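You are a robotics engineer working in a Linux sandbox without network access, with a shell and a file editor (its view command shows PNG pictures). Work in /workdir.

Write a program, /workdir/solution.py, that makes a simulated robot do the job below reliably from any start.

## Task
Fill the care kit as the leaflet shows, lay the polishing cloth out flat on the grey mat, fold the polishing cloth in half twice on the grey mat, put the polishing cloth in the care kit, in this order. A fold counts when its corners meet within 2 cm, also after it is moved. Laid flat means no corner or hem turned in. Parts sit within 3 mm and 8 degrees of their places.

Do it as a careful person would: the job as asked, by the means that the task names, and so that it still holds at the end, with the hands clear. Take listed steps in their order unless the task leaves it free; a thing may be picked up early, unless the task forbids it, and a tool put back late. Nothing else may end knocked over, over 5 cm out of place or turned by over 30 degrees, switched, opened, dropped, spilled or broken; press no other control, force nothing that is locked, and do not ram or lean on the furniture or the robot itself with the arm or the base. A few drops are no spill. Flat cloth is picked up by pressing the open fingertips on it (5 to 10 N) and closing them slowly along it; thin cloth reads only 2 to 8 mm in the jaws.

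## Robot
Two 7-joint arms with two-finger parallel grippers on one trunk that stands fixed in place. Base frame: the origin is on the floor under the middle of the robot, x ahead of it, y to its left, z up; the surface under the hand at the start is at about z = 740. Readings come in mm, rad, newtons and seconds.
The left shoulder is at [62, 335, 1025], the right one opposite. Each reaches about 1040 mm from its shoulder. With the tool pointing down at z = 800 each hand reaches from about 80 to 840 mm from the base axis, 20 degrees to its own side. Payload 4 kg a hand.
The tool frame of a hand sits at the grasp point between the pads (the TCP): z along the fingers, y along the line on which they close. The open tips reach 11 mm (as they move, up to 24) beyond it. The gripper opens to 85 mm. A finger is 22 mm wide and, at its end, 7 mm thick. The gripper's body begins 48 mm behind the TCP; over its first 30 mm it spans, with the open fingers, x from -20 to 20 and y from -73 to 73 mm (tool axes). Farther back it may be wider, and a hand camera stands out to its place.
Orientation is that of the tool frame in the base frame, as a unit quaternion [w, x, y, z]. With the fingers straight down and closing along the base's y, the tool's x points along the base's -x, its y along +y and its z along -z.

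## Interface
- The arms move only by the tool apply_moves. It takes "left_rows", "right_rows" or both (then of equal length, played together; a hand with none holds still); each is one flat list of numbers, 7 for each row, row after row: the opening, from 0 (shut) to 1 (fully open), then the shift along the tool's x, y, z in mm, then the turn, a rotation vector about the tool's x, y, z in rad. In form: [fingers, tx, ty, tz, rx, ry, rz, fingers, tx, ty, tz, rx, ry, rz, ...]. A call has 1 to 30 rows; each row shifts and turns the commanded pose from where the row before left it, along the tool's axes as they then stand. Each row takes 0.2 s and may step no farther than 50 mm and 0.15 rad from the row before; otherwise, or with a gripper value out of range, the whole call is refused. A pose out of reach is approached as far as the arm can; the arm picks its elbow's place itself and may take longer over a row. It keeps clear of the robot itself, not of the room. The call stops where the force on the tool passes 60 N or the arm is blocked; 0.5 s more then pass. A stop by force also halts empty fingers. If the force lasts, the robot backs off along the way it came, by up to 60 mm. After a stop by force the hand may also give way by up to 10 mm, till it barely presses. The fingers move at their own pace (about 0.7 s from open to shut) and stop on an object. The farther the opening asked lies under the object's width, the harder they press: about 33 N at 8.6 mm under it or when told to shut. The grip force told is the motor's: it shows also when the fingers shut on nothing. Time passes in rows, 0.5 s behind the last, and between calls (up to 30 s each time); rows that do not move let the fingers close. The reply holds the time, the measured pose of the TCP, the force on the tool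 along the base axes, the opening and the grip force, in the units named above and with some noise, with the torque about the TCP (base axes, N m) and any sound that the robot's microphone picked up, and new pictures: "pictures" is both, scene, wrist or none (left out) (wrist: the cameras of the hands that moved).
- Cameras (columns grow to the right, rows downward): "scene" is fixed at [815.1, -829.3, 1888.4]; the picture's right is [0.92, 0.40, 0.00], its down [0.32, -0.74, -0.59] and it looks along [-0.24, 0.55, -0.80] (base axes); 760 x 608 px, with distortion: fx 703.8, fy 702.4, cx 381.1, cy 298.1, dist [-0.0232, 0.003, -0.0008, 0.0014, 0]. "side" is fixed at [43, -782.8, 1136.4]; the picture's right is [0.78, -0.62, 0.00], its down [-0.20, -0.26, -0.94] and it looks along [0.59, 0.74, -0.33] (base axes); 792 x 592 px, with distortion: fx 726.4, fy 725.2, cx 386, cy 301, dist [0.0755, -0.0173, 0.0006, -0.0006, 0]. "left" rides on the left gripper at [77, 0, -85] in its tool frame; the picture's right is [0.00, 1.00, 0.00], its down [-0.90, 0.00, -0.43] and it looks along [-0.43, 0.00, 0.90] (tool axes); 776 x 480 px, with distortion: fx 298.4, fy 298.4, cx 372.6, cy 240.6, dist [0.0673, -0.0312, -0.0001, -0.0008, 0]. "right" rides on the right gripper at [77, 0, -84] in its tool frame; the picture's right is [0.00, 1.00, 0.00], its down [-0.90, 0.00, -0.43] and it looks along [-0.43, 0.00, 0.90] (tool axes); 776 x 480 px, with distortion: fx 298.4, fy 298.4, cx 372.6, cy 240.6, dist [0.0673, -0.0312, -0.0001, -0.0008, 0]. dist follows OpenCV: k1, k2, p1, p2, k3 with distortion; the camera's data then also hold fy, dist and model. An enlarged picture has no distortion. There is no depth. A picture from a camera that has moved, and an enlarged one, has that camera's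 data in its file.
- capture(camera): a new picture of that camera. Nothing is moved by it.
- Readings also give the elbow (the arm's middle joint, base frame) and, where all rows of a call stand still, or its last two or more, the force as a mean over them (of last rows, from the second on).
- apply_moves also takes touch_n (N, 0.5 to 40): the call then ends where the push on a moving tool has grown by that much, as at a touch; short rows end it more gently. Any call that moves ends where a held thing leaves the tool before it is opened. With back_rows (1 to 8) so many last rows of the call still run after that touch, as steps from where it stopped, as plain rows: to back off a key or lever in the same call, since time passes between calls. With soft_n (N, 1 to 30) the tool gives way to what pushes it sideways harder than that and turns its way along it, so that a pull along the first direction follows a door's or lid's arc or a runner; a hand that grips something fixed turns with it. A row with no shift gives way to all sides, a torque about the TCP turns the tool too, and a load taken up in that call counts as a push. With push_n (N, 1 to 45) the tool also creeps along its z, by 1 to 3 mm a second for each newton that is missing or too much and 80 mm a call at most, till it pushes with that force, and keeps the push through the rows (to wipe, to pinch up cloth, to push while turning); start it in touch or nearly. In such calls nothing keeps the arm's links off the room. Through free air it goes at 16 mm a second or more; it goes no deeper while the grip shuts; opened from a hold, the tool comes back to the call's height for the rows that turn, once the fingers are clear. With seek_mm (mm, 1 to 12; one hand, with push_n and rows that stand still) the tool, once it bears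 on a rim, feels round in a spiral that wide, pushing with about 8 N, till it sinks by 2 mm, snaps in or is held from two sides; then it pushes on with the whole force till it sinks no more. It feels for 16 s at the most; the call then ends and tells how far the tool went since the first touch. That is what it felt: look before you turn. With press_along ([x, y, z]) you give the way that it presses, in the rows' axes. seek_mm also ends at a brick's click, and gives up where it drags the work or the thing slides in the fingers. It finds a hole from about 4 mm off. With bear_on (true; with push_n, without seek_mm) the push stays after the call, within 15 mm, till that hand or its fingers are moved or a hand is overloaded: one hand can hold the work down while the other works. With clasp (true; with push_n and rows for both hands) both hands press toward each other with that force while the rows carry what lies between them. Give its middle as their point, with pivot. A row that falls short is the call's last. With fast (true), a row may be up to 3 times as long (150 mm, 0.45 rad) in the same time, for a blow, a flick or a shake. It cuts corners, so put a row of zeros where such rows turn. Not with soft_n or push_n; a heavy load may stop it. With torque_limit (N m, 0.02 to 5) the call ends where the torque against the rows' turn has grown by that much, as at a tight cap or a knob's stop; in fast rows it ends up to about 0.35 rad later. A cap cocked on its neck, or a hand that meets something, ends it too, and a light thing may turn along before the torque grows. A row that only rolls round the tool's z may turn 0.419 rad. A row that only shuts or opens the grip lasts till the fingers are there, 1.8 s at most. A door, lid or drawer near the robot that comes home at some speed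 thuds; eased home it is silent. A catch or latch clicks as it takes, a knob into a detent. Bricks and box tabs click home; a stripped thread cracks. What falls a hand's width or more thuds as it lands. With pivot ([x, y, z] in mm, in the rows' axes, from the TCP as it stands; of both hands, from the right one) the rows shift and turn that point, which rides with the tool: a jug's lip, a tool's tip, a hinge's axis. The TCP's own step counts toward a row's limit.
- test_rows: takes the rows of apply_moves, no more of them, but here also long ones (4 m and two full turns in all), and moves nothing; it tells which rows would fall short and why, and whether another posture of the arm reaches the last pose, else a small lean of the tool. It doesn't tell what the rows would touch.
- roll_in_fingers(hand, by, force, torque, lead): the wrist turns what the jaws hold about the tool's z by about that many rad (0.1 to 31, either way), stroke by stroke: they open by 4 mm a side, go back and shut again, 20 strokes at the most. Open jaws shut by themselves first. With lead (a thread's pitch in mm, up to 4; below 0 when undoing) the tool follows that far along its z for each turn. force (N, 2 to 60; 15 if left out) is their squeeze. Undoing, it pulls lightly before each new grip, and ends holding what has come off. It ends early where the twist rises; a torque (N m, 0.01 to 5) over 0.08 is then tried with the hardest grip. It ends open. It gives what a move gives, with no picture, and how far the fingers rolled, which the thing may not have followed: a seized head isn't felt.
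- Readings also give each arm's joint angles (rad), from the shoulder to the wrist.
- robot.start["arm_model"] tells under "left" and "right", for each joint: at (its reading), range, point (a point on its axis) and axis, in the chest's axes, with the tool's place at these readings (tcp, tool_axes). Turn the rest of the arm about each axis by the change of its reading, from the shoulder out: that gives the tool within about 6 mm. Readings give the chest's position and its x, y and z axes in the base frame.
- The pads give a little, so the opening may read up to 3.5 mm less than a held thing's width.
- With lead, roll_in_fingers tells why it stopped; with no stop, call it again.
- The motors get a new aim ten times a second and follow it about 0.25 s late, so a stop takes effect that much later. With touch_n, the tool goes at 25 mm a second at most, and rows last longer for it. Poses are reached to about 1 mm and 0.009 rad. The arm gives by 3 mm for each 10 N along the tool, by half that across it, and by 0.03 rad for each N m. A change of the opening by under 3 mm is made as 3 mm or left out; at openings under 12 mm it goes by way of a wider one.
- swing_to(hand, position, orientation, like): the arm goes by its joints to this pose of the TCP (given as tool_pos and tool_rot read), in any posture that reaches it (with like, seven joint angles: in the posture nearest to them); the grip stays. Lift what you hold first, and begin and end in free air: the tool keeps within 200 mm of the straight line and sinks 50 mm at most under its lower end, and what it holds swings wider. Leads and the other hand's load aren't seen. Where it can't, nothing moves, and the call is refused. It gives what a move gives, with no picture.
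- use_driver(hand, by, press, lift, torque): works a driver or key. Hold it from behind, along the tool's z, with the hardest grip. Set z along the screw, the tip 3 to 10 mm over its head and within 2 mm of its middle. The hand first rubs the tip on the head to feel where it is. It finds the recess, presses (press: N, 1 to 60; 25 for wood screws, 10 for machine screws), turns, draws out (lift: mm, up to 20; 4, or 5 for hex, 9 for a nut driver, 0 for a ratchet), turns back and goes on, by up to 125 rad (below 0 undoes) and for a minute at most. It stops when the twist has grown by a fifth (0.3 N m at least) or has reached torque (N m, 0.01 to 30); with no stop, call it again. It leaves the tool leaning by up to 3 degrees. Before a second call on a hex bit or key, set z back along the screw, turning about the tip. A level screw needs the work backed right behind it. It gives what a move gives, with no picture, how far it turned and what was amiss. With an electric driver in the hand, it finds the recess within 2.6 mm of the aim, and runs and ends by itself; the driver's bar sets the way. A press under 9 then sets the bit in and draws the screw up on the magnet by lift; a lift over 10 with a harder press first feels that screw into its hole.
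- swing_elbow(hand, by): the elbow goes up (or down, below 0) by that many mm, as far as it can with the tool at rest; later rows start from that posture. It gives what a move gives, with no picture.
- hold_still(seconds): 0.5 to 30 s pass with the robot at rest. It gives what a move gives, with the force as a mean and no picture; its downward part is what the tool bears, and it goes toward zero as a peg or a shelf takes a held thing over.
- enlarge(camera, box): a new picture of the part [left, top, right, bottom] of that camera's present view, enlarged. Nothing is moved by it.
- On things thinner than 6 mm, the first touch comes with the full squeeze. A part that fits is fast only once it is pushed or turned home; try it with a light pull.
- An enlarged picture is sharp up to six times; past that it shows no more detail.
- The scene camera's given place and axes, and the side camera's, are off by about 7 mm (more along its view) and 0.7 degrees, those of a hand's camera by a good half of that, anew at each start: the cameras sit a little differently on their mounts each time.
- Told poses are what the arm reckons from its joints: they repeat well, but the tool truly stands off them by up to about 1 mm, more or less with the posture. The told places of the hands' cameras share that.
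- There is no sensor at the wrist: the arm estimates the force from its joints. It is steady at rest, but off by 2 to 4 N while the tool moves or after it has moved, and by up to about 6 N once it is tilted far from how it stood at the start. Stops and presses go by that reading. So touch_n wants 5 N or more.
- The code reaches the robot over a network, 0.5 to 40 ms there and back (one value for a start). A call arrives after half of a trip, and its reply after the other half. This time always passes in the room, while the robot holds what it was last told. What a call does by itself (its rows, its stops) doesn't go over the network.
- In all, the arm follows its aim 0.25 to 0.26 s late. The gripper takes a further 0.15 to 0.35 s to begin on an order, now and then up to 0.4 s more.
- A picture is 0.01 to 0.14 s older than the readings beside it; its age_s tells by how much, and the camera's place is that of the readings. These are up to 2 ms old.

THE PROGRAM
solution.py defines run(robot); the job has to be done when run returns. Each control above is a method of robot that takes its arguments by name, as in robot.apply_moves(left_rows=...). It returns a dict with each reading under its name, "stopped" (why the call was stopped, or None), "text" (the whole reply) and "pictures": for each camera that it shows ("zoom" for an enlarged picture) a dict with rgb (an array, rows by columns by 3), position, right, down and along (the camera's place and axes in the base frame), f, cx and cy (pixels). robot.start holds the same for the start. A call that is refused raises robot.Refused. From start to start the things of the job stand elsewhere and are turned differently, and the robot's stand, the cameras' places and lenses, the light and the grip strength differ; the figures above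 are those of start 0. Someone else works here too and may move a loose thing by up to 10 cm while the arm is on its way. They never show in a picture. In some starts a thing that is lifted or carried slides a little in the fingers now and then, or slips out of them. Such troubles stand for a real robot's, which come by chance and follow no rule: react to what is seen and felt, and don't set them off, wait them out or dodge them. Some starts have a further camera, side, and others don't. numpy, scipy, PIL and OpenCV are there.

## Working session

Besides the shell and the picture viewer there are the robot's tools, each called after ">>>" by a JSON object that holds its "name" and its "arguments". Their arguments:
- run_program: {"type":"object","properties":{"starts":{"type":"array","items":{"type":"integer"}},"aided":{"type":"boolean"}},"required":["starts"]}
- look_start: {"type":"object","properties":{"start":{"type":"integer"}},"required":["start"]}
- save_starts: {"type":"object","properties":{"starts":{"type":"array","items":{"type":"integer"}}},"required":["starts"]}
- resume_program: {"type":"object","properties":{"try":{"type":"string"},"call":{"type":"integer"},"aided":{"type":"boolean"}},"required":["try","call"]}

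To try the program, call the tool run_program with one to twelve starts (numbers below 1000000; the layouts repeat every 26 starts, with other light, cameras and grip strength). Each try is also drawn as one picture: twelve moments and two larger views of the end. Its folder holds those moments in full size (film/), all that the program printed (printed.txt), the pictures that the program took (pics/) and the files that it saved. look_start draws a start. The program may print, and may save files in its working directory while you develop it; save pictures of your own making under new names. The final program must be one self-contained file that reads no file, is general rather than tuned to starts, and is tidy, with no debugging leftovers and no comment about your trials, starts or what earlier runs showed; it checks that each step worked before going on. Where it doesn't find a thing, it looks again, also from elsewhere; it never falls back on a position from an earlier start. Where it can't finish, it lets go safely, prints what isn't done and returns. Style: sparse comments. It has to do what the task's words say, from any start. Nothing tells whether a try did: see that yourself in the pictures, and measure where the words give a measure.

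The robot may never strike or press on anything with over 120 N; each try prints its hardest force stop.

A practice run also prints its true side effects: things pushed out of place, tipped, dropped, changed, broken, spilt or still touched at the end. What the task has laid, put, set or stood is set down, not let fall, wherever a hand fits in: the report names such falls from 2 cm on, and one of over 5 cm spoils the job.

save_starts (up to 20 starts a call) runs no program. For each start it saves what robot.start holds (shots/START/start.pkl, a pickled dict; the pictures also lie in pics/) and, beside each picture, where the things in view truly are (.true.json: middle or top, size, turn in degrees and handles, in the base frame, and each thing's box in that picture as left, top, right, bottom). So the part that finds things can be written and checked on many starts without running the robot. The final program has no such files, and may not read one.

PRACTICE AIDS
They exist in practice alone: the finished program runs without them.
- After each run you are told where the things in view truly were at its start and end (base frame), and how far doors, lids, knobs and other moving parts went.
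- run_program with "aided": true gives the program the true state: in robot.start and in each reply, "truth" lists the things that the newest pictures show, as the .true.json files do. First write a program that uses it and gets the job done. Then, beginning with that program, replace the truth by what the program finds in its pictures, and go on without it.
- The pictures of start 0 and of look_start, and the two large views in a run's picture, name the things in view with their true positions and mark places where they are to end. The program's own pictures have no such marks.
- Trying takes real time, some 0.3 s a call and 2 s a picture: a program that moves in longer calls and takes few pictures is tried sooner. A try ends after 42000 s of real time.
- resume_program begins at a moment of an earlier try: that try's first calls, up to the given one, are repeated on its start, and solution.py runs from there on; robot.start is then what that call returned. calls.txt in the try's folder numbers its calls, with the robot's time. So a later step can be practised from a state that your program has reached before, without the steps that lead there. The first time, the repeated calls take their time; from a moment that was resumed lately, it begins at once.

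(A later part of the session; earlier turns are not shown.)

```bash
cd /workdir && cat src/c_site.py src/f_arms.py
```

```text
# ---------------------------------------------------------------- mat, kit, calibration

MAT_HALF = 200.0
INSERT_TOP, INSERT_HALF = TABLE + 20, (38.0, 108.0)
KIT_FLOOR, KIT_RIM = TABLE + 5, TABLE + 26
SOCKETS = np.array([[0, 81.5, 14.5], [0, 25.7, 22.5], [0, -34.0, 16.5], [0, -83.8, 9.5]])   # x, y, radius


class Frame(namedtuple("Frame", "x y yaw")):
    """A level frame on the table."""

    def at(self, x=0.0, y=0.0, z=TABLE):
        return vec(self.x, self.y, z) + heading(self.yaw) * x + heading(self.yaw + 90) * y

    def local(self, points):
        d = points - vec(self.x, self.y, 0)
        return np.stack([d @ heading(self.yaw), d @ heading(self.yaw + 90)], -1)


def find_mat(views):
    """The grey square: the place where all sides step up to the brighter table."""
    best, n = (0, None), 100
    for yaw in range(-20, 21, 2):
        chart = Chart(vec(640, 0, TABLE), (480, 560), MAT_HALF * 2 / n, yaw)
        score = 0
        for view in views:
            tone = np.log(view.sample(view.rgb.max(2), chart.points) + 10)
            clear = cv2.erode(view.sample(view.clear, chart.points), np.ones((5, 5))) > 0.99
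            for axis in (0, 1):
                step = (np.roll(tone, -2, axis) - np.roll(tone, 2, axis)) * clear
                down, up = (ndimage.uniform_filter1d(1.0 * ((s > 0.18) & (s < 0.8)), n - 6, 1 - axis) for s in (-step, step))
                score += np.roll(down, n // 2, axis) + np.roll(up, -n // 2, axis) * (0.4, 1)[axis]
        score = ndimage.gaussian_filter(score, 1)
        score = score[n // 2:-n // 2, n // 2:-n // 2] / len(views)
        if score.max() > best[0]:
            row, col = peak(score)
            best = score.max(), Frame(*chart.place(row + n // 2, col + n // 2)[:2], yaw)
    return best[1] if best[0] > 0.9 else None


def find_kit(view, near, half, yaws=range(-30, 31, 5)):
    """The light insert with its four dark sockets in the dark tray."""
    cell = 2.0
    x, y = np.mgrid[-90:INSERT_HALF[0] + 5:cell, -INSERT_HALF[1] - 4:INSERT_HALF[1] + 5:cell]
    model = (abs(x) < INSERT_HALF[0]) & (abs(y) < INSERT_HALF[1])
    for sx, sy, radius in SOCKETS:
        model &= np.hypot(x - sx, y - sy) > radius
    model = cv2.GaussianBlur(model.astype(np.float32), (0, 0), 1)
    best = 0, None
    for yaw in yaws:
        chart = Chart(level(near, INSERT_TOP), (half[0] + 90, half[1] + 115), cell, yaw)
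        score = cv2.matchTemplate(view.sample(view.rgb[..., 0], chart.points), model, cv2.TM_CCOEFF_NORMED)
        if score.max() > best[0]:
            row, col = peak(score)
            best = score.max(), Frame(*chart.place(row - x[0, 0] / cell, col - y[0, 0] / cell)[:2], yaw)
    return best[1] if best[0] > 0.55 else None


def mat_outline():
    """Edge points with their normals, which point to the brighter side."""
    along = np.arange(-175, 176, 10.0)[:, None]
    normals = np.repeat(circle(4), len(along), 0)
    return normals * MAT_HALF + np.tile(along, (4, 1)) * np.cross(UP, normals) + UP * TABLE, normals


def kit_outline(empty=range(4)):
    along = np.arange(-95, 96, 6.0)[:, None] * vec(0, 1, 0)
    points, normals = [along + vec(-INSERT_HALF[0], 0, 0)], [np.tile(vec(1, 0, 0), (len(along), 1))]
    for x, y, radius in SOCKETS[list(empty)]:
        normals.append(circle(int(radius * 1.6)))
        points.append(vec(x, y, 0) + normals[-1] * radius)
    return np.vstack(points) + UP * INSERT_TOP, np.vstack(normals)


def trace_edges(view, frame, outline, span):
    """Looks for the dark-to-bright step along each normal; gives the rays to those found."""
    axes = turn(UP, frame.yaw)
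    points, normals = outline[0] @ axes.T + frame.at(z=0), outline[1] @ axes.T
    size = view.pixel_size(points)
    pitch = np.maximum(size / 2, span / 24)
    steps = np.arange(-30, 31)
    line = points[:, None] + normals[:, None] * (pitch[:, None] * steps)[..., None]
    tone = view.sample(view.rgb[..., 0], line)
    slope = ndimage.gaussian_filter1d(tone, 1.6, axis=1, order=1)
    reach = np.ceil(span / pitch)[:, None]
    k = np.argmax(np.where(abs(steps) <= reach, slope, -1e3), 1)
    rows = np.arange(len(k))
    a, b, c = (slope[rows, k + i] for i in (-1, 0, 1))
    dark, bright = tone[rows, k - 4], tone[rows, k + 4]
    clear = np.where(abs(steps) <= reach + 4, view.sample(view.clear, line), 1).min(1) > 0.99
    good = clear & (size > 0) & (b > a) & (b >= c) & (bright > 1.2 * dark + 5)
    offset = (steps[k] + (a - c) / np.minimum(2 * (a - 2 * b + c), -1e-6)) * pitch
    found = points + normals * offset[:, None]
    return view.rays(view.project(found[good])), outline[0][good], outline[1][good], size[good]


def edge_errors(view, frame, edges, mount=None):
    rays, points, normals, size = edges
    seen = frame.local(view.hit(rays, points[:, 2], mount))
    return ((seen - points[:, :2]) * normals[:, :2]).sum(1) / size


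def calibrate(views, mounts, mat, kit):
    """Fits the mat, the kit and both hand cameras' mounting errors to the edges in all views."""
    outlines = mat_outline(), kit_outline()
    x = vec(*mounts["left"], *mounts["right"], *mat, *kit, 0, 0)
    for spans in ((18, 10), (8, 5), (4, 2.5), (3, 2)):
        frames = Frame(*x[12:15]), Frame(*x[15:18])
        traces = [(HANDS.index(hand), view, i, trace_edges(view, frames[i], outlines[i], spans[i]))
                  for hand, view in views for i in (0, 1)]

        def errors(x):
            found = [edge_errors(view, Frame(*x[12 + 3 * i:15 + 3 * i]), edges, x[6 * h:6 * h + 6]) - x[18 + i]
                     for h, view, i, edges in traces]
            return np.concatenate(found + [x[:12] / 6, x[18:]])

        fit = least_squares(errors, x, loss="cauchy", f_scale=spans[1] / 6, max_nfev=25)
        x = fit.x
        mounts["left"][:], mounts["right"][:] = x[:6], x[6:12]
    return Frame(*x[12:15]), Frame(*x[15:18]), float(np.median(abs(fit.fun)))


# ---------------------------------------------------------------- motion

SHOULDER = {"left": vec(62, 335, 1025), "right": vec(62, -335, 1025)}
WRIST, WRIST_RANGE = 309.5, (285, 706)

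Pose = namedtuple("Pose", "place axes width", defaults=(None, None, None))


class Blocked(Trouble):
    """A move was stopped by force or fell short."""


class Slipped(Trouble):
    """What was held is no longer in the fingers."""


def touching(point, axes, width=0.0):
    """The pose that puts the lowest edge of the fingertips at the point."""
    rise = 11 * abs(axes[2, 0]) + (width / 2 + 5) * abs(axes[2, 1])
    shift = level(axes[:, 0]) * 6 * np.clip(axes[2, 0] * 4, -1, 1)
    return Pose(point - axes[:, 2] * tip_length(width) + UP * rise + shift, axes, width)


def stretch(hand, pose):
    return norm(pose.place - WRIST * pose.axes[:, 2] - SHOULDER[hand])


def in_reach(hand, pose):
    return WRIST_RANGE[0] < stretch(hand, pose) < WRIST_RANGE[1]


def least_lean(hand, point, azimuth, least):
    return next((lean for lean in range(least, 60, 2) if stretch(hand, touching(point, aim(azimuth, lean))) < WRIST_RANGE[1]), 60)


class Arms:
    """Moves the hands through legs: dicts of hand -> Pose, with optional "step" (mm a row) and "rows"."""

    def __init__(self, robot):
        self.robot, self.reply = robot, robot.start
        self.mounts = {hand: np.zeros(6) for hand in HANDS}
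        self.goal = {hand: self.pose(hand) for hand in HANDS}

    def read(self, hand, name):
        return self.reply[f"{hand}_{name}"]

    def pose(self, hand):
        w, x, y, z = self.read(hand, "tool_rot")
        return Pose(vec(*self.read(hand, "tool_pos")), Rotation.from_quat([x, y, z, w]).as_matrix(),
                    min(self.read(hand, "grip_width"), 85.0))

    def moved(self, hand, shift, width=None):
        return Pose(self.goal[hand].place + shift, None, width)

    def split(self, legs, step):
        now = {hand: self.goal[hand] for hand in HANDS if any(hand in leg for leg in legs)}
        path = []
        for leg in legs:
            end = {hand: Pose(*(a if b is None else b for a, b in zip(now[hand], leg.get(hand, Pose())))) for hand in now}
            spin = {hand: Rotation.from_matrix(now[hand].axes.T @ end[hand].axes).as_rotvec() for hand in now}
            count = math.ceil(max([leg.get("rows", 1)] + [norm(v) / 0.14 for v in spin.values()]
                                  + [norm(end[hand].place - now[hand].place) / leg.get("step", step) for hand in now]))
            for s in np.arange(1, count + 1) / count:
                path.append({hand: Pose(a.place + (end[hand].place - a.place) * s,
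                                        a.axes @ Rotation.from_rotvec(spin[hand] * s).as_matrix(),
                                        a.width + (end[hand].width - a.width) * s) for hand, a in now.items()})
            now = end
        return path

    def rows(self, path):
        rows = {}
        for hand in path[0]:
            last, flat = self.goal[hand], []
            for pose in (entry[hand] for entry in path):
                flat += [np.clip(pose.width / 85, 0, 1), *(last.axes.T @ (pose.place - last.place)),
                         *Rotation.from_matrix(last.axes.T @ pose.axes).as_rotvec()]
                last = pose
            rows[hand + "_rows"] = [float(v) for v in flat]
        return rows

    def resync(self, hands, exact):
        """Takes the measured pose for the commanded one; unless exact, only where they clearly differ."""
        for hand in hands:
            goal, now = self.goal[hand], self.pose(hand)
            turned = Rotation.from_matrix(goal.axes.T @ now.axes).magnitude() > 0.015
            self.goal[hand] = Pose(now.place, now.axes if exact or turned else goal.axes, goal.width)

    def go(self, *legs, step=45.0, holding=(), **options):
        """Plays the legs; True if they ran to the end, False if a touch ended them."""
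        path, setbacks = self.split(legs, step), 0
        while path:
            batch = path[:30]
            self.reply = self.robot.apply_moves(**self.rows(batch), **options)
            self.goal.update(batch[-1])
            stopped = self.reply["stopped"] or ""
            short = re.search(r"out of reach.*?row (\d+)", self.reply["text"])
            if stopped or short or "push_n" in options:
                self.resync(batch[0], "now the measured" in self.reply["text"])
            row = re.search(r"row (\d+)", stopped) or short
            if stopped and row:
                for hand, pose in batch[min(int(row[1]), len(batch)) - 1].items():
                    self.goal[hand] = self.goal[hand]._replace(width=pose.width)
            for hand in holding:
                if not self.holds(hand):
                    raise Slipped(f"the {hand} hand lost its hold")
            if stopped and "left the tool" not in stopped:
                if "touch_n" in options or "push_n" in options:
                    return False
                raise Blocked(stopped)
            if not row:
                path = path[30:]
                continue
            setbacks += 1
            if setbacks > 6:
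                raise Blocked("a pose is out of reach")
            path = path[int(row[1]) - bool(stopped):]
            if path:
                path = self.split([path[0]], step) + path[1:]
        return True

    def holds(self, hand):
        return self.read(hand, "grip_width") > 0.5 and self.read(hand, "finger_force") > 2

    def look(self, *legs, **options):
        """Moves, lets the arms settle and gives the views of the hands that moved."""
        hands = [hand for hand in HANDS if any(hand in leg for leg in legs)]
        path = self.split(legs + ({hands[0]: Pose()},), options.pop("step", 45.0))
        if len(path) > 30:
            self.go(*path[:-1], **options)
            path = path[-1:]
        self.go(*path, pictures="wrist", **options)
        pictures = self.reply["pictures"]
        return {hand: View(pictures.get(hand) or self.robot.capture(camera=hand)["pictures"][hand],
                           self.mounts[hand], self.pose(hand)) for hand in hands}

    def facing(self, hand, azimuth):
        """Legs that roll the upright hand to the azimuth by the way that unwinds the wrist."""
        now = bearing(self.goal[hand].axes[:, 0])
        wound = -SIDE[hand] * math.degrees(self.read(hand, "joint angles")[6])
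        change = min((wrap(azimuth - now) + k for k in (0, 360, -360)), key=lambda c: abs(wound + c))
        return [{hand: Pose(None, aim(now + change * s))} for s in (0.5, 1)]
```

```bash
cd /workdir && cat dev/spy.py dev/z1.py dev/z2.py
```

```text
# ---- development only
import os, pickle, time
TRUTH = {}
np.set_printoptions(precision=1, suppress=True, linewidth=200)
def log(*a):
    with open("log.txt", "a") as f: print(*a, file=f)
def startno(): return int(re.search(r"start(\d+)", os.getcwd())[1])
def say(arms, tag, *hands):
    r = arms.reply
    log(f"[{arms.robot.n}] t={r['t']} {tag}", *[f"| {h[0]} p={r[h+'_tool_pos']} F={r[h+'_contact_force']} w={r[h+'_grip_width']} gf={r[h+'_finger_force']}" for h in hands])
def snap(arms, centre, half=170):
    c = arms.robot.start['pictures'].get('side')
    if c is None: return
    d = centre - c["position"]; z = d @ c["along"]; u, v = c["cx"] + c["f"] * d @ c["right"] / z, c["cy"] + c["f"] * d @ c["down"] / z
    k = half * c["f"] / z; H, W = c["rgb"].shape[:2]
    try: arms.robot.enlarge(camera='side', box=[int(max(0, u - k)), int(max(0, v - k * .78)), int(min(W, u + k)), int(min(H, v + k * .78))])
    except Exception as e: log('snap', e)
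class Spy:
    def __init__(self, robot): self.robot, self.start, self.n, self.Refused = robot, robot.start, 0, robot.Refused; self.note(robot.start, 'start')
    def note(self, r, name):
        for t in r.get("truth") or []: TRUTH[t["name"] + ("_top" if "top" in t else "")] = t
        extra = [l[:260] for l in r["text"].split("\n") if not l.startswith(("left_", "right_", "chest", "t:")) and "joints allow" not in l and l.strip() and name not in ('start', 'enlarge', 'capture')]
        if extra: log(f"    <{self.n}>", *extra)
        if r.get("pictures") and name != 'enlarge':
            slim = {k: v for k, v in r.items() if k != 'pictures'}
            slim['pictures'] = {c: {k: v for k, v in p.items() if k != 'rgb'} for c, p in r['pictures'].items()}
            pickle.dump((slim, dict(TRUTH)), open(f"r{self.n:03d}.pkl", "wb"))
    def __getattr__(self, name):
        def call(**kw):
            r = getattr(self.robot, name)(**kw); self.n += 1; self.note(r, name); return r
        return call
# ---- parts (aided experiment)
Part = namedtuple("Part", "name radius height grip socket")
PARTS = (Part("cleaner bottle", 14, 72, 30, 0), Part("polish tin", 22, 29, 21, 1), Part("black loupe", 16, 34, 21, 2), Part("link tube", 9, 58, 30, 3))
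def grasp(part, foot, axes, width):
    return Pose(foot + UP * part.grip - axes[:, 2] * (tip_length(2 * part.radius) - 1), axes, width)
def where(part):
    t = TRUTH[part.name]; return level(t["centre"], t["foot_top_z"][0])
def take_azimuth(hand, part, foot, others):
    best = None
    radial = bearing(foot - SHOULDER[hand])
    for lean in ((25,) if hand == "right" else (20, 30, 40)):
        for az in radial + np.arange(-90, 91, 10):
            axes = aim(az, lean); pose = grasp(part, foot, axes, 0)
            if not (in_reach(hand, pose) and in_reach(hand, pose._replace(place=pose.place + UP * 90))): continue
            room = 99
            for q, o in others:
                d = level(o - foot); along, across = d @ heading(az), abs(d @ heading(az + 90))
                wide = part.radius + (40 if q.height > part.grip + 25 else 20)
                back = 20 + max(0, q.height - part.grip) * math.tan(math.radians(lean))
                room = min(room, math.hypot(max(0, across - wide), max(0, along - 16, -along - back)) - q.radius)
            score = min(room, 25) - 0.05 * abs(az - radial) - 0.3 * lean
            if best is None or score > best[0]: best = score, axes, room
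    return best
def pick(arms, hand, part, axes):
    ahead = unit(level(axes[:, 0])); wide = 2 * part.radius + 16
    foot = where(part); pose = grasp(part, foot, axes, wide)
    high = Pose(level(pose.place - ahead * 75, TABLE + 135), axes, 85)
    arms.look({hand: Pose(level(arms.goal[hand].place, max(arms.goal[hand].place[2], TABLE + 135)))}, {hand: high}); say(arms, 'lookA', hand)
    for i in range(3):
        foot = where(part); pose = grasp(part, foot, axes, wide)
        arms.look({hand: Pose(level(pose.place - ahead * 15, TABLE + 115), axes, 85)})
        if norm(where(part) - foot) < 4: break
        log('MOVED', part.name, foot, where(part))
    arms.go({hand: pose._replace(place=level(pose.place, TABLE + part.height + 32))}, {hand: pose, "step": 15}, {hand: Pose()}); say(arms, 'down', hand)
    arms.go({hand: Pose(width=2 * part.radius + 3)}, {hand: Pose(width=2 * part.radius - 7), "rows": 2}, {hand: Pose(), "rows": 2}); say(arms, 'shut', hand)
    log('  ', part.name, foot, TRUTH[part.name]['centre'])
def carry(arms, hand, part, foot, axes, height):
    end = grasp(part, level(foot, TABLE + height), axes, None)
    return arms.look({hand: Pose(level(arms.goal[hand].place, end.place[2])), "step": 20}, {hand: end}, step=30, holding=[hand])
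def let_go(arms, hand, part):
    arms.go({hand: Pose(width=2 * part.radius + 9), "rows": 2}, {hand: Pose(), "rows": 2}, {hand: arms.moved(hand, UP * 30), "step": 15}, {hand: Pose(level(arms.goal[hand].place, TABLE + 135))})
def fill(arms, mat, kit):
    todo = list(PARTS); rest = {"left": Pose(mat.at(-150, 400, TABLE + 230), aim(0, 25), 85), "right": Pose(mat.at(-120, -200, TABLE + 220), aim(20, 25), 85)}
    for part in PARTS:
        others = [(q, where(q)) for q in todo if q is not part]
        plan = take_azimuth("right", part, where(part), others)
        if plan is None or plan[2] < 8:
            plan = take_azimuth("left", part, where(part), others); log('left plan', plan[0], plan[2])
            pick(arms, "left", part, plan[1])
            spot = level(mat.at(-130, 170), TABLE)
            C = np.array(TRUTH['polishing cloth']['own_corners'])
            carry(arms, "left", part, spot, aim(0, -math.degrees(math.asin(-plan[1][2, 0]))), 70 if others else 15)
            arms.go({"left": Pose(grasp(part, spot + UP * 8, arms.goal["left"].axes, None).place), "step": 25}, holding=["left"])
            arms.go({"left": arms.moved("left", -UP * 10), "step": 5}, touch_n=6); say(arms, 'set', "left")
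            let_go(arms, "left", part); arms.look({"left": rest["left"]}); log('  relay', spot, TRUTH[part.name])
            plan = take_azimuth("right", part, where(part), others)
        else: arms.go({"left": rest["left"]})
        pick(arms, "right", part, plan[1])
        axes = aim(50 + kit.yaw, 25); x, y, _ = SOCKETS[part.socket]; goal = kit.at(x, y, INSERT_TOP)
        high = 70 if others else 45
        carry(arms, "right", part, kit.at(-70, y), axes, high); log('  held', TRUTH[part.name], arms.goal["right"].place)
        arms.go({"right": grasp(part, kit.at(-70, y, INSERT_TOP + 12), axes, None)}, {"right": grasp(part, goal + UP * 12, axes, None)}, step=20, holding=["right"])
        arms.look({"right": grasp(part, goal + UP * 2.5, axes, None), "step": 6}, holding=["right"]); say(arms, 'over', "right")
        log('  over', goal, TRUTH[part.name]['centre'], TRUTH[part.name]['tilt'])
        arms.go({"right": Pose(), "rows": 8}, push_n=9, seek_mm=4, press_along=[float(v) for v in axes.T @ -UP]); say(arms, 'seek', "right")
        log('  depth', arms.pose("right").place - grasp(part, level(goal, KIT_FLOOR), axes, None).place)
        let_go(arms, "right", part); arms.look({"right": rest["right"]._replace(place=kit.at(-90, 0, TABLE + 150))}); log('  IN', goal, TRUTH[part.name])
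        todo.remove(part)
# ---- cloth (aided experiment)
CLOTH = TABLE + 1
def corners():
    c = TRUTH['polishing cloth']; return np.array([level(p, CLOTH) for p in c['own_corners']])
def check(arms, mat, tag, *legs):
    arms.look(*legs, {h: Pose(mat.at(-120, SIDE[h] * 110, TABLE + 260), aim(0, 25), 85) for h in HANDS})
    c = TRUTH['polishing cloth']; log('   cloth', tag, c['own_corners'], c['lies_open'], c['top_z']); return corners()
def lifted(poses, height): return {h: p._replace(place=p.place + UP * height) for h, p in poses.items()}
def gather(arms, points, axes, width, *before, press=3.2, tries=2):
    def at(z, w): return {h: touching(p + UP * z, axes[h], w) for h, p in points.items()}
    arms.go(*before, at(14, width))
    closing = [at(-press, w) for w in np.linspace(width, 13, int((width - 13) / 6) + 1)[1:]]
    arms.go(*(at(z, width) for z in (5, 0, -press, -press)), *closing, at(-press * 0.6, 0), at(-press * 0.6, 0)); say(arms, 'gather', *points)
    missed = {h: p for h, p in points.items() if not arms.holds(h)}
    if missed and not tries: raise Trouble("missed")
    if missed: gather(arms, missed, axes, width + 8, {h: touching(p + UP * 14, axes[h]) for h, p in missed.items()}, press=press, tries=tries - 1)
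def pull(arms): return (arms.read("right", "contact_force")[1] - arms.read("left", "contact_force")[1]) / 2
def spread(arms, mat, C, width=38):
    a = bearing(C[2] - C[3]); edge = {"left": a + 30, "right": bearing(C[0] - C[2]) - 64}; tips = {"left": C[3], "right": C[2]}
    points = {h: tips[h] + heading(edge[h]) * (width / 2 + 12.5) + heading(edge[h] - SIDE[h] * 90) * 12 for h in HANDS}
    az = {h: edge[h] + SIDE[h] * 90 for h in HANDS}; axes = {h: aim(az[h], least_lean(h, points[h] + UP * 40, az[h], 10)) for h in HANDS}
    gather(arms, points, axes, width, {h: touching(points[h] + UP * 100, axes[h], width) for h in HANDS})
    def both(x, z, half, lean=20, w=0): return {h: touching(mat.at(x, SIDE[h] * half, TABLE + z), aim(mat.yaw, lean), w) for h in HANDS}
    half = 132 - width
    arms.go({h: arms.moved(h, vec(-10, 0, 40)) for h in HANDS}, both(-70, 220, half - 4), both(-170, 305, half), {**both(-170, 305, half), "rows": 3}, holding=HANDS)
    slack = pull(arms)
    for _ in range(9):
        half += 3; arms.go(both(-170, 305, half), {**both(-170, 305, half), "rows": 2}, holding=HANDS)
        if pull(arms) - slack > 3: break
    log('half', half)
    lean = max(least_lean(h, mat.at(120, SIDE[h] * (half + 25), TABLE + 30), mat.yaw, 20) for h in HANDS)
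    arms.go(both(-165, 275, half), both(-60, 170, half), both(40, 70, half), both(95, 16, half, lean), {**both(120, 6, half, lean), "step": 10}, step=35, holding=HANDS)
    wide = width + 12
    arms.go(*(both(120, z, half, lean) for z in (4, -1.4, -1.4)), *(both(120, -1.4, half + w / 2, lean, w) for w in [*np.linspace(0, wide, 6)[1:], wide, wide]),
            *(both(120, z, half + wide / 2, lean, wide) for z in (4, 13, 31)))
def tug(arms, left, right, outward):
    ends = {"left": left, "right": right}; across = unit(left - right); lack = max(0, 302 - norm(left - right))
    out = np.cross(across, UP) * np.sign(outward)
    points = {h: ends[h] - out * 9 - across * SIDE[h] * 11 for h in HANDS}
    axes = {h: aim(0, least_lean(h, points[h] + out * 15 + UP * 30, 0, 12)) for h in HANDS}
    def both(s, z): return {h: touching(points[h] + (across * SIDE[h] * lack / 2 + out * abs(outward)) * s + UP * z, axes[h]) for h in HANDS}
    arms.go(both(0, 25), {**both(0, -1.8), "step": 9}, both(0, -1.8), {**both(1, -1.8), "rows": 5}, both(1, -1.8), {**both(1, 25), "step": 10})
def lay(arms, grip, length, lead):
    """grip(distance from the end, height, share of the way) gives the poses of both hands."""
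    arms.go(grip(length + lead, length + 6, 0), grip(length - 4, length - 24, 0.2), grip(length / 2 + 2, 0.43 * length, 0.55),
            grip(15, 10, 1), {**grip(0, 4, 1), "step": 10}, step=25, holding=HANDS); say(arms, 'laid', *HANDS)
    def opened(poses): return {h: p._replace(width=14) for h, p in poses.items()}
    arms.go({**opened(grip(0, 8, 1)), "rows": 3}, {**opened(grip(-34, 24, 1)), "step": 12}, opened(grip(-20, 120, 1)))
def fold_once(arms, mat, C, tilts, width=36):
    near, far = (C[0] + C[1]) / 2, (C[2] + C[3]) / 2; way = unit(far - near); az = bearing(way)
    points = {"left": far - way * 9, "right": near + way * 13}; half = norm(points["left"] - points["right"]) / 2
    lean = {"left": least_lean("left", points["left"] + UP * 100, az, 10), "right": 5}; axes = {h: aim(az, lean[h]) for h in HANDS}
    gather(arms, points, axes, width, {h: touching(points[h] + vec(0, SIDE[h] * 100, 140), axes[h], width) for h in HANDS}, {h: touching(points[h] + UP * 60, axes[h], width) for h in HANDS})
    drag = -70; end = vec(mat.x - 50, np.clip(70, mat.y - 5, mat.y + 125), CLOTH)
    def grip(s, z, share):
        return {h: touching(end + heading(drag) * s + heading(drag + 90) * SIDE[h] * half + UP * z,
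                            turn(heading(drag - 90), np.interp(share, (0, 1), tilts[h])) @ aim(drag + 90, lean[h])) for h in HANDS}
    arms.go({h: arms.moved(h, UP * 110) for h in HANDS}, grip(182, 150, 0), step=35, holding=HANDS)
    lay(arms, grip, 132, 50)
    return {"left": arms.moved("left", vec(0, 80, 40)), "right": arms.moved("right", vec(0, -80, 40))}
def abreast(azimuth, tilt):
    return {h: turn(heading(azimuth - 90), tilt) @ aim(azimuth - 90 * SIDE[h], 24 + 2 * SIDE[h]) for h in HANDS}
def pair(centre, azimuth, half, tilt, width=0.0):
    return {h: touching(centre + heading(azimuth + 90) * SIDE[h] * half, axes, width) for h, axes in abreast(azimuth, tilt).items()}
def tilt_range(centre, azimuth, half):
    return [t for t in range(0, 56, 2) if all(in_reach(h, p) for h, p in pair(centre, azimuth, half, t).items())] or [30]
def lay_square(arms, end, azimuth, half, length, lead, most, clearance):
    way = heading(azimuth)
    first = min(tilt_range(end + way * (length + lead) + UP * (length + clearance), azimuth, half))
    last = min(most, max(tilt_range(end - way * 34 + UP * 20, azimuth, half))); log('tilts', first, last)
    def grip(s, z, share): return pair(end + way * s + UP * z, azimuth, half, first + (last - first) * share)
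    arms.look(grip(length + lead, length + clearance, 0), step=30, holding=HANDS); snap(arms, end + way * (length + lead) + UP * 70)
    c = TRUTH['polishing cloth']; log('   cloth hang', c['own_corners']); say(arms, 'hang', *HANDS)
    lay(arms, grip, length, lead)
    return last
def fold_twice(arms, mat, C, width, inset):
    far, near = (C[2] + C[3]) / 2, (C[0] + C[1]) / 2; az = bearing(far - near); left = heading(az + 90); middle = (far + near) / 2
    edge = min((C[0] + C[3]) @ left, (C[1] + C[2]) @ left) / 2 - middle @ left
    points = {"right": middle + left * (edge + inset) + UP, "left": middle + left * 135 + UP}; half = norm(points["left"] - points["right"]) / 2
    log('edge', edge, 'half', half, 'az', az)
    axes = abreast(az, 0)
    gather(arms, points, axes, width, {h: touching(points[h] + UP * 70, axes[h], width) for h in HANDS})
    length = 150 - width / 2; end = vec(np.clip(575, mat.x - 60, mat.x - 20), np.clip(0, mat.y - 90, mat.y + 90), CLOTH)
    arms.look({h: arms.moved(h, UP * 50) for h in HANDS}, step=25, holding=HANDS); say(arms, 'lift', *HANDS)
    arms.go({h: arms.moved(h, UP * (length - 50)) for h in HANDS}, step=35, holding=HANDS)
    tilt = lay_square(arms, end, 0, half, length, 48, 44, 22)
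    return end - heading(0) * (width / 2 - 2), half, tilt
def stow(arms, kit, apex, half, tilt, width=36):
    def low(x, z, w): return pair(apex + vec(x + math.cos(math.radians(tilt)) * w / 2, 0, z), 0, half, tilt, w)
    arms.go(pair(apex + UP * 110, 0, half + 25, tilt, width), low(-18, 40, width), {**low(-18, 0, width), "step": 10}, {**low(12, 0, width), "step": 8},
            {**low(18, 0, 12), "rows": 5}, low(18, 1, 0), low(18, 1, 0)); say(arms, 'scoop', *HANDS)
    arms.go({h: arms.moved(h, vec(50, 0, 170)) for h in HANDS}, step=30, holding=HANDS)
    lay_square(arms, kit.at(-204, 0, KIT_FLOOR + 1), kit.yaw, half, 128, 25, 28, 45)
VAR = {0: (50, 14), 1: (58, 14), 2: (50, 19), 3: (58, 19)}
def cloth(arms, mat, kit):
    v = VAR[startno() % 4]; log(v)
    spread(arms, mat, check(arms, mat, 'start'))
    C = check(arms, mat, 'spread'); tug(arms, C[3], C[2], 12)
    C = check(arms, mat, 'tug')
    if norm(C[0] - C[1]) < 294: tug(arms, C[0], C[1], -3); C = check(arms, mat, 'tug near')
    C = check(arms, mat, 'fold1', fold_once(arms, mat, C, {"left": (25, 42), "right": (0, 32)}))
    found = fold_twice(arms, mat, C, *v); check(arms, mat, 'fold2'); snap(arms, found[0] + vec(70, 0, 0))
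    stow(arms, kit, *found)
    arms.look({"left": Pose(mat.at(-100, 50, TABLE + 260), aim(0, 25), 85), "right": Pose(kit.at(-200, 0, TABLE + 180), aim(0, 25), 85)}); snap(arms, kit.at(-120, 0))
    c = TRUTH['polishing cloth']; log('   cloth kit', c['own_corners'], c['lies_open'], c['top_z'])
def survey(arms):
    arms.go({h: Pose(level(arms.goal[h].place, TABLE + 320)) for h in HANDS}, *({**a, **b} for a, b in zip(*(arms.facing(h, 0) for h in HANDS))))
    views = arms.look({h: Pose(vec(480, SIDE[h] * 230, TABLE + 340), aim(0, 32), 85) for h in HANDS})
    mat = find_mat(list(views.values())); kit = find_kit(views["right"], vec(700, -300, 0), (250, 250)); views = list(views.items())
    for az, y in ((-60, 40), (60, -20)):
        views += arms.look({"right": Pose(kit.at(-110, y, TABLE + 150), aim(az, 25)), "left": Pose(mat.at(-110, 200 + az, TABLE + 230), aim(-az, 25))}).items()
    mat, kit, e = calibrate(views, arms.mounts, mat, kit); log('cal', mat, kit, e, arms.mounts, TRUTH['grey mat_top']['top'])
    return mat, kit
def run(robot):
    robot = Spy(robot); arms = Arms(robot); mat, kit = survey(arms); mode = MODES.get(startno(), 'pc')
    try:
        if 'p' in mode: fill(arms, mat, kit)
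        if 'c' in mode: cloth(arms, mat, kit)
    except Trouble as e:
        log('TROUBLE', repr(e)); say(arms, 'trouble', *HANDS); arms.go({h: Pose() for h in HANDS}, pictures='both'); log(TRUTH)
```

```bash
cd /workdir && cat dev/z3.py dev/off.py dev/lg.sh dev/mont.py dev/truth.py; ls runs 2>/dev/null | tail; ls
```

```text
def layers(C):
    far, near = (C[2] + C[3]) / 2, (C[0] + C[1]) / 2; az = bearing(far - near); left = heading(az + 90); middle = (far + near) / 2
    return middle, az, left, ((C[0] + C[3]) / 2 - middle) @ left, ((C[1] + C[2]) / 2 - middle) @ left
def abreast(azimuth, tilt, lean=22):
    return {h: turn(heading(azimuth - 90), tilt) @ aim(azimuth - 90 * SIDE[h], lean if h == "right" else 48 - lean) for h in HANDS}
def trials(arms, mat, k):
    T = [(14, 3.2, 22, 6), (14, 7, 22, 6), (5, 3.2, 22, 6), (5, 7, 22, 6), (14, 3.2, 6, 6), (14, 7, 6, 6), (30, 7, 22, 6), (14, 3.2, 22, 3), (14, 1.8, 22, 6), (1, 3.2, 22, 6)]
    for i in range(10):
        inset, press, lean, step = T[(i * 3 + k * 2) % 10]; C = corners(); middle, az, left, lo, hi = layers(C); way = heading(az); middle = middle + way * ((i * 7) % 20 - 10)
        points = {"right": middle + left * (lo + inset) + UP, "left": middle + left * 140 + UP}; axes = abreast(az, 0, lean); W = 54
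        if inset == 30: points["left"] = points["left"] + left * 6
        def at(z, w): return {h: touching(p + UP * z, axes[h], w) for h, p in points.items()}
        if i == 0: arms.go(at(70, W))
        arms.go(at(22, W), at(8, W), at(0, W), at(-press, W), at(-press, W), *[at(-press, w) for w in np.linspace(W, 16, int((W - 16) / step) + 1)[1:]])
        D = (corners() - C) @ way * vec(1, 1, -1, -1); F = [arms.read(h, "contact_force")[2] for h in HANDS]
        arms.go(*[at(-press, w) for w in np.linspace(16, W, 7)[1:]], at(-press, W), at(-press, W), at(6, W), at(22, W))
        log('TRIAL', (inset, press, lean, step), 'upper edge %.0f' % (hi - lo), 'upper', D[1:3], 'lag', D[[1, 2]] - D[[0, 3]], F, 'left over', (corners() - C) @ way * vec(1, 1, -1, -1))
def fold_twice(arms, mat, C, width, inset, press, lean, most):
    middle, az, left, lo, hi = layers(C)
    points = {"right": middle + left * (lo + inset) + UP, "left": middle + left * 137 + UP}; half = norm(points["left"] - points["right"]) / 2
    log('upper edge', hi - lo, 'half', half)
    axes = abreast(az, 0, lean)
    gather(arms, points, axes, width, {h: touching(points[h] + UP * 70, axes[h], width) for h in HANDS}, press=press)
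    length = 150 - width / 2; end = vec(np.clip(575, mat.x - 60, mat.x - 20), np.clip(0, mat.y - 90, mat.y + 90), CLOTH)
    arms.go({h: arms.moved(h, UP * length) for h in HANDS}, step=30, holding=HANDS)
    tilt = lay_square(arms, end, 0, half, length, 48, most, 22)
    return end - heading(0) * (width / 2 - 2), half, tilt
def plough(arms, kit, apex, half, tilt, pin):
    W = pin + 14
    def low(z, w):
        t = min(14, math.degrees(math.asin(min(1, 3.0 / max(w, 1)))))
        return pair(apex + vec(pin - w / 2, 0, z), 0, half, t, w)
    arms.go(pair(apex + UP * 110, 0, half + 25, 0, W), low(35, W), low(14, W))
    arms.go(*(low(z, W) for z in (5, 0, -3, -3)), *(low(-3, w) for w in np.linspace(W, 14, int((W - 14) / 6) + 1)[1:]), low(-1.5, 0), low(-1.5, 0)); say(arms, 'plough', *HANDS)
    snap(arms, apex + vec(30, 0, 10), 110)
    L = 150 - pin
    arms.go({h: arms.moved(h, vec(40, 0, L + 42)) for h in HANDS}, step=30, holding=HANDS)
    lay_square(arms, kit.at(-190, 0, KIT_FLOOR + 1), kit.yaw, half, L, 25, 28, 45)
def run(robot):
    robot = Spy(robot); arms = Arms(robot); M = TRUTH['grey mat_top']['top']; mat, kit = Frame(M[0], M[1], 0), Frame(M[0] + 92, M[1] - 322, 0); mode = MODES[startno()]; log(mode)
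    try:
        arms.go(*({**a, **b} for a, b in zip(*(arms.facing(h, 0) for h in HANDS))))
        spread(arms, mat, corners()); arms.go({h: Pose() for h in HANDS}, pictures='wrist')
        C = corners(); tug(arms, C[3], C[2], 12); C = corners()
        if norm(C[0] - C[1]) < 292: tug(arms, C[0], C[1], -3); C = corners()
        arms.go({h: arms.moved(h, UP * 100) for h in HANDS})
        C = check(arms, mat, 'fold1', fold_once(arms, mat, C, {"left": (25, 42), "right": (0, 32)}))
        if isinstance(mode, int): return trials(arms, mat, mode)
        found = fold_twice(arms, mat, C, *mode[:5]); check(arms, mat, 'fold2'); snap(arms, found[0] + vec(70, 0, 0))
        plough(arms, kit, *found, mode[5]) if mode[5] else stow(arms, kit, *found[:2], 40)
        arms.look({"left": Pose(mat.at(-100, 50, TABLE + 260), aim(0, 25), 85), "right": Pose(kit.at(-200, 0, TABLE + 180), aim(0, 25), 85)}); snap(arms, kit.at(-120, 0))
        c = TRUTH['polishing cloth']; log('   cloth kit', c['own_corners'], c['lies_open'], c['top_z'])
    except Trouble as e:
        log('TROUBLE', repr(e)); say(arms, 'trouble', *HANDS); arms.go({h: Pose() for h in HANDS}, pictures='both')
MODES = {2: 0, 3: 1, 4: 2, 6: 3, 22: 4, 0: (50, 8, 5, 22, 44, 36), 1: (50, 5, 5, 22, 44, 46), 7: (50, 8, 5, 22, 15, 0), 14: (50, 5, 3.2, 22, 44, 36), 19: (50, 8, 7, 22, 30, 46), 11: (50, 5, 7, 22, 30, 36), 15: (50, 5, 5, 22, 10, 0)}
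import pickle,glob,sys,time
exec(''.join(open(f).read() for f in sorted(glob.glob('/workdir/src/[a-e]_*.py'))))
def toolpose(r,h):
    q=r[h+'_tool_rot']; return vec(*r[h+'_tool_pos']),Rotation.from_quat([*q[1:],q[0]]).as_matrix(),r[h+'_grip_width']
def load(s,run='017'):
    R,T=pickle.load(open(f'/workdir/runs/{run}_start{s}/views.pkl','rb'))
    mounts={h:np.zeros(6) for h in HANDS}
    return [{h:View(r['pictures'][h],mounts[h],toolpose(r,h)) for h in HANDS} for r in R],mounts,T
STARTS=[0,1,2,3,4,5,6,7,11,14,19,22]
def save(name,img): cv2.imwrite('/workdir/view/'+name,np.clip(img,0,255).astype(np.uint8)[...,::-1])
np.set_printoptions(precision=2,suppress=True,linewidth=170)
#!/bin/bash
for d in "$@"; do echo "== $d"; sed 's/\.0\([],]\)/\1/g; s/, /,/g; s/np.float64//g; s/; the commanded pose.*//; s/.name.: //; s/.size.: \[[^]]*\],//; s/,.box.: \[[^]]*\]//; s/.centre.: //; s/,.foot_top_z.:/ z/' runs/$d/log.txt | cut -c1-200; done
import sys, cv2, numpy as np
def mont(ims, cols, scale=1.0, labels=None):
    out=[]
    h=max(i.shape[0] for i in ims); w=max(i.shape[1] for i in ims)
    for k,i in enumerate(ims):
        c=np.zeros((h,w,3),np.uint8); c[:i.shape[0],:i.shape[1]]=i if i.ndim==3 else i[...,None]
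        c=cv2.resize(c,None,fx=scale,fy=scale,interpolation=cv2.INTER_AREA if scale<1 else cv2.INTER_CUBIC)
        if labels: cv2.putText(c,str(labels[k]),(5,20),0,0.6,(0,0,255),2)
        out.append(c)
    while len(out)%cols: out.append(np.zeros_like(out[0]))
    return np.vstack([np.hstack(out[i:i+cols]) for i in range(0,len(out),cols)])
if __name__=='__main__':
    o=sys.argv[1]; cols=int(sys.argv[2]); sc=float(sys.argv[3]); fs=sys.argv[4:]
    cv2.imwrite(o,mont([cv2.imread(f) for f in fs],cols,sc,[f.replace('pics/','').replace('.png','')[-22:] for f in fs]))
import json,pickle,numpy as np
def truth(s):
    T={}
    for c in ['scene','left','right','side']:
        try: L=json.load(open(f'/workdir/shots/{s}/pics/000_{c}.true.json'))['things']
        except FileNotFoundError: continue
        for t in L: T.setdefault(t['name']+('_top' if 'top' in t else ''),t)
    return T
def start(s): return pickle.load(open(f'/workdir/shots/{s}/start.pkl','rb'))
019_start11
019_start14
019_start15
019_start19
019_start2
019_start22
019_start3
019_start4
019_start6
019_start7
dev
pics
runs
shots
solution.py
src
start0
view
```

View /workdir/start0/pics/000_scene.png

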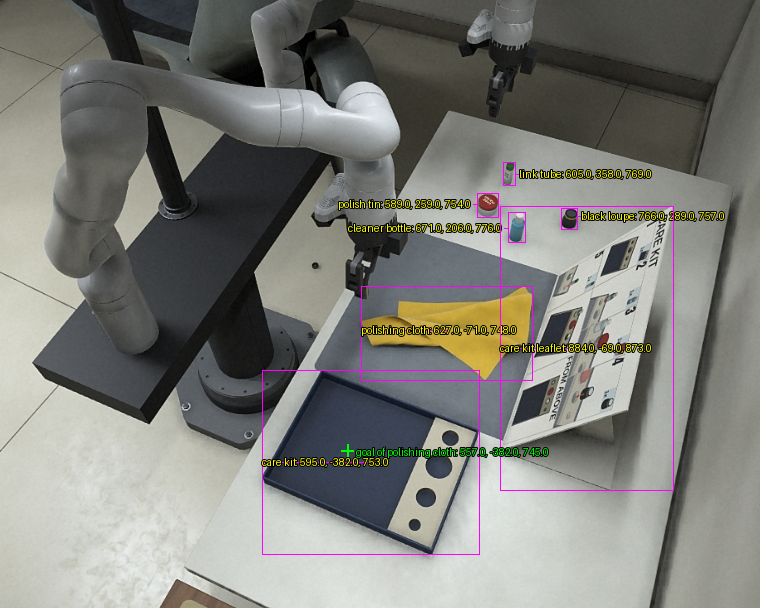

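```bash
cd /workdir && ls runs/019_start19 runs/019_start19/pics; bash dev/lg.sh 019_start19 019_start0; cat runs/019_start19/printed.txt | head -30; nproc; free -g
```

```text
runs/019_start19:
calls.txt
film
film.png
log.txt
pics
printed.txt
r000.pkl
r011.pkl
r019.pkl
r023.pkl
r027.pkl
r033.pkl
r037.pkl
solution.py

runs/019_start19/pics:
000_left.json
000_left.png
000_right.json
000_right.png
000_scene.json
000_scene.png
000_side.json
000_side.png
015_left.json
015_left.png
015_right.json
015_right.png
027_left.json
027_left.png
027_right.json
027_right.png
033_left.json
033_left.png
033_right.json
033_right.png
034_zoom.json
034_zoom.png
038_left.json
038_left.png
038_right.json
038_right.png
040_zoom.json
040_zoom.png
044_zoom.json
044_zoom.png
046_left.json
046_left.png
046_right.json
046_right.png
047_zoom.json
047_zoom.png
051_left.json
051_left.png
051_right.json
051_right.png
053_zoom.json
053_zoom.png
== 019_start19
(50,8,7,22,30,46)
[3] t=12.9 gather | l p=[788.9,281.4,769] F=[1.1,0.9,3.5] w=2.8 gf=7.9 | r p=[768.8,104.6,767.6] F=[2.9,1.8,4.1] w=2.0 gf=4.7
half 106
[15] t=48.0 gather | l p=[804,89.2,767.5] F=[0,0.9,2.8] w=2.4 gf=6.4 | r p=[537.6,89.3,765.9] F=[-0.6,0.5,3.2] w=7.6 gf=20.3
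[17] t=54.3 laid | l p=[733.1,145.3,768] F=[-1.2,1.7,-1.4] w=2.4 gf=5.9 | r p=[484.5,51.5,769.6] F=[0.2,-0.3,0.8] w=7.6 gf=20.3
   cloth fold1 [[532,-92,741],[519,-88,741],[800,20,745],[794,9,741]] 0.5 752.0
upper edge 8.256660321559382 half 66.56416508038984
[21] t=69.4 gather | r p=[661.6,-36.4,768.3] F=[-1.8,-1.1,6] w=3.2 gf=9.6 | l p=[610.9,93.8,767.7] F=[-0.8,-0.5,3.6] w=3.2 gf=5.3
tilts 10 30
   cloth hang [[777,-73,760],[776,-69,765],[786,-60,760],[777,-57,752]]
[24] t=73.0 hang | l p=[774.1,70.7,915.1] F=[-0.7,-1.5,0.7] w=3.2 gf=5.0 | r p=[773.3,-70.6,915.4] F=[-1.3,-0.6,0.5] w=2.8 gf=9.3
[25] t=76.6 laid | l p=[593.2,70.5,771.6] F=[0.2,-0.9,0] w=3.2 gf=5.5 | r p=[592.4,-70.2,770.5] F=[-0.4,0.7,1.5] w=2.8 gf=8.7
   cloth fold2 [[733,-75,741],[725,-72,741],[735,-62,747],[741,-61,741]] 0.27 759.0
[30] t=90.2 plough | l p=[622.8,70.3,767.8] F=[-0.8,0.4,3.3] w=2.8 gf=32.6 | r p=[622.9,-70.5,767.6] F=[-0.4,1.2,3.4] w=4.8 gf=6.2
tilts 10 28
   cloth hang [[702,-308,779],[700,-306,782],[705,-292,788],[702,-288,774]]
[34] t=94.6 hang | l p=[692.2,-161,922.1] F=[-0.4,-1,-2.2] w=2.8 gf=33.0 | r p=[691.4,-302.7,922.9] F=[-0.8,1,-0.8] w=4.8 gf=6.2
[35] t=97.7 laid | l p=[555.5,-161,775.9] F=[-0.7,-0.4,-4.2] w=2.8 gf=33.2 | r p=[555.6,-302.1,776.1] F=[0.1,0.8,0.9] w=4.8 gf=6.3
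   cloth kit [[685,-309,747],[681,-306,746],[679,-291,753],[691,-288,746]] 0.27 771.0
== 019_start0
(50,8,5,22,44,36)
[3] t=17.1 gather | l p=[733.2,50.4,766.7] F=[-0.5,0.5,1.8] w=2.0 gf=32.5 | r p=[712.1,-125.9,766.2] F=[-0.5,-0.4,3] w=2.0 gf=32.5
half 103
[14] t=43.6 gather | l p=[752.9,-47.2,767.4] F=[-0.6,-0.2,1.9] w=2.0 gf=32.9 | r p=[482.5,-57.3,765.9] F=[-1.3,0.4,3.6] w=7.1 gf=16.1
[16] t=49.0 laid | l p=[684.7,127,768.2] F=[0.1,1,-1.8] w=2.0 gf=32.7 | r p=[430.6,30.5,768.9] F=[0.7,0.1,0.8] w=7.1 gf=16.4
   cloth fold1 [[478,-113,741],[467,-112,741],[748,-6,745],[750,-6,741]] 0.51 752.0
upper edge 2.8028895337735227 half 65.20072238344339
[20] t=63.9 gather | r p=[608.9,-55.6,768.4] F=[-2.6,-1.6,4.8] w=7.7 gf=12.8 | l p=[559.6,72.2,767.5] F=[-1.7,-0.5,2] w=6.5 gf=12.6
tilts 4 44
   cloth hang [[680,7,741],[739,-60,755],[755,-63,765],[695,6,741]]
[23] t=67.5 hang | l p=[746.8,70.1,915.1] F=[-0.9,-1.1,-1.9] w=2.4 gf=32.6 | r p=[746.2,-68.2,914.6] F=[-1.5,-1.5,0.1] w=7.7 gf=12.7
[24] t=71.7 laid | l p=[558.5,70.2,768.4] F=[0.8,0.1,-0.9] w=2.4 gf=33.1 | r p=[558,-68.4,767.6] F=[-2.6,0.8,-1.7] w=7.7 gf=13.0
   cloth fold2 [[678,4,741],[707,-64,741],[702,-68,741],[696,7,740]] 0.3 765.0
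[29] t=86.8 plough | l p=[583,71.5,767.3] F=[-0.8,-0.6,1.4] w=2.7 gf=33.1 | r p=[581.4,-68.8,767.5] F=[-5.4,-1.3,3.4] w=7.1 gf=13.9
tilts 26 28
   cloth hang [[668,-342,746],[653,-433,762],[659,-445,793],[666,-349,747]]
[33] t=92.0 hang | l p=[647.3,-311.9,931] F=[0.6,0.3,-2.5] w=2.4 gf=33.1 | r p=[646.1,-451,931.7] F=[-2.7,-2.1,-0.9] w=2.0 gf=33.1
[34] t=95.1 laid | l p=[506.8,-311.9,776.2] F=[0.3,0,-1.3] w=2.4 gf=32.7 | r p=[507,-451,776.6] F=[-1.4,-2.6,0.8] w=2.0 gf=32.6
   cloth kit [[668,-346,746],[642,-431,748],[627,-452,746],[656,-360,757]] 0.27 783.0
2
               total        used        free      shared  buff/cache   available
Mem:               3           0           3           0           0           3
Swap:              0           0           0
```

```bash
cd /workdir && P=runs/019_start19/pics; python3 dev/mont.py view/a.png 3 0.65 $P/027_right.png $P/034_zoom.png $P/038_right.png $P/040_zoom.png $P/044_zoom.png $P/047_zoom.png $P/046_right.png $P/051_right.png $P/053_zoom.png; ls runs/019_start0/pics | grep png | tr '\n' ' '
```

```text
000_left.png 000_right.png 000_scene.png 000_side.png 014_left.png 014_right.png 025_left.png 025_right.png 032_left.png 032_right.png 033_zoom.png 037_left.png 037_right.png 039_zoom.png 043_zoom.png 045_left.png 045_right.png 047_zoom.png 051_left.png 051_right.png 052_zoom.png 
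```

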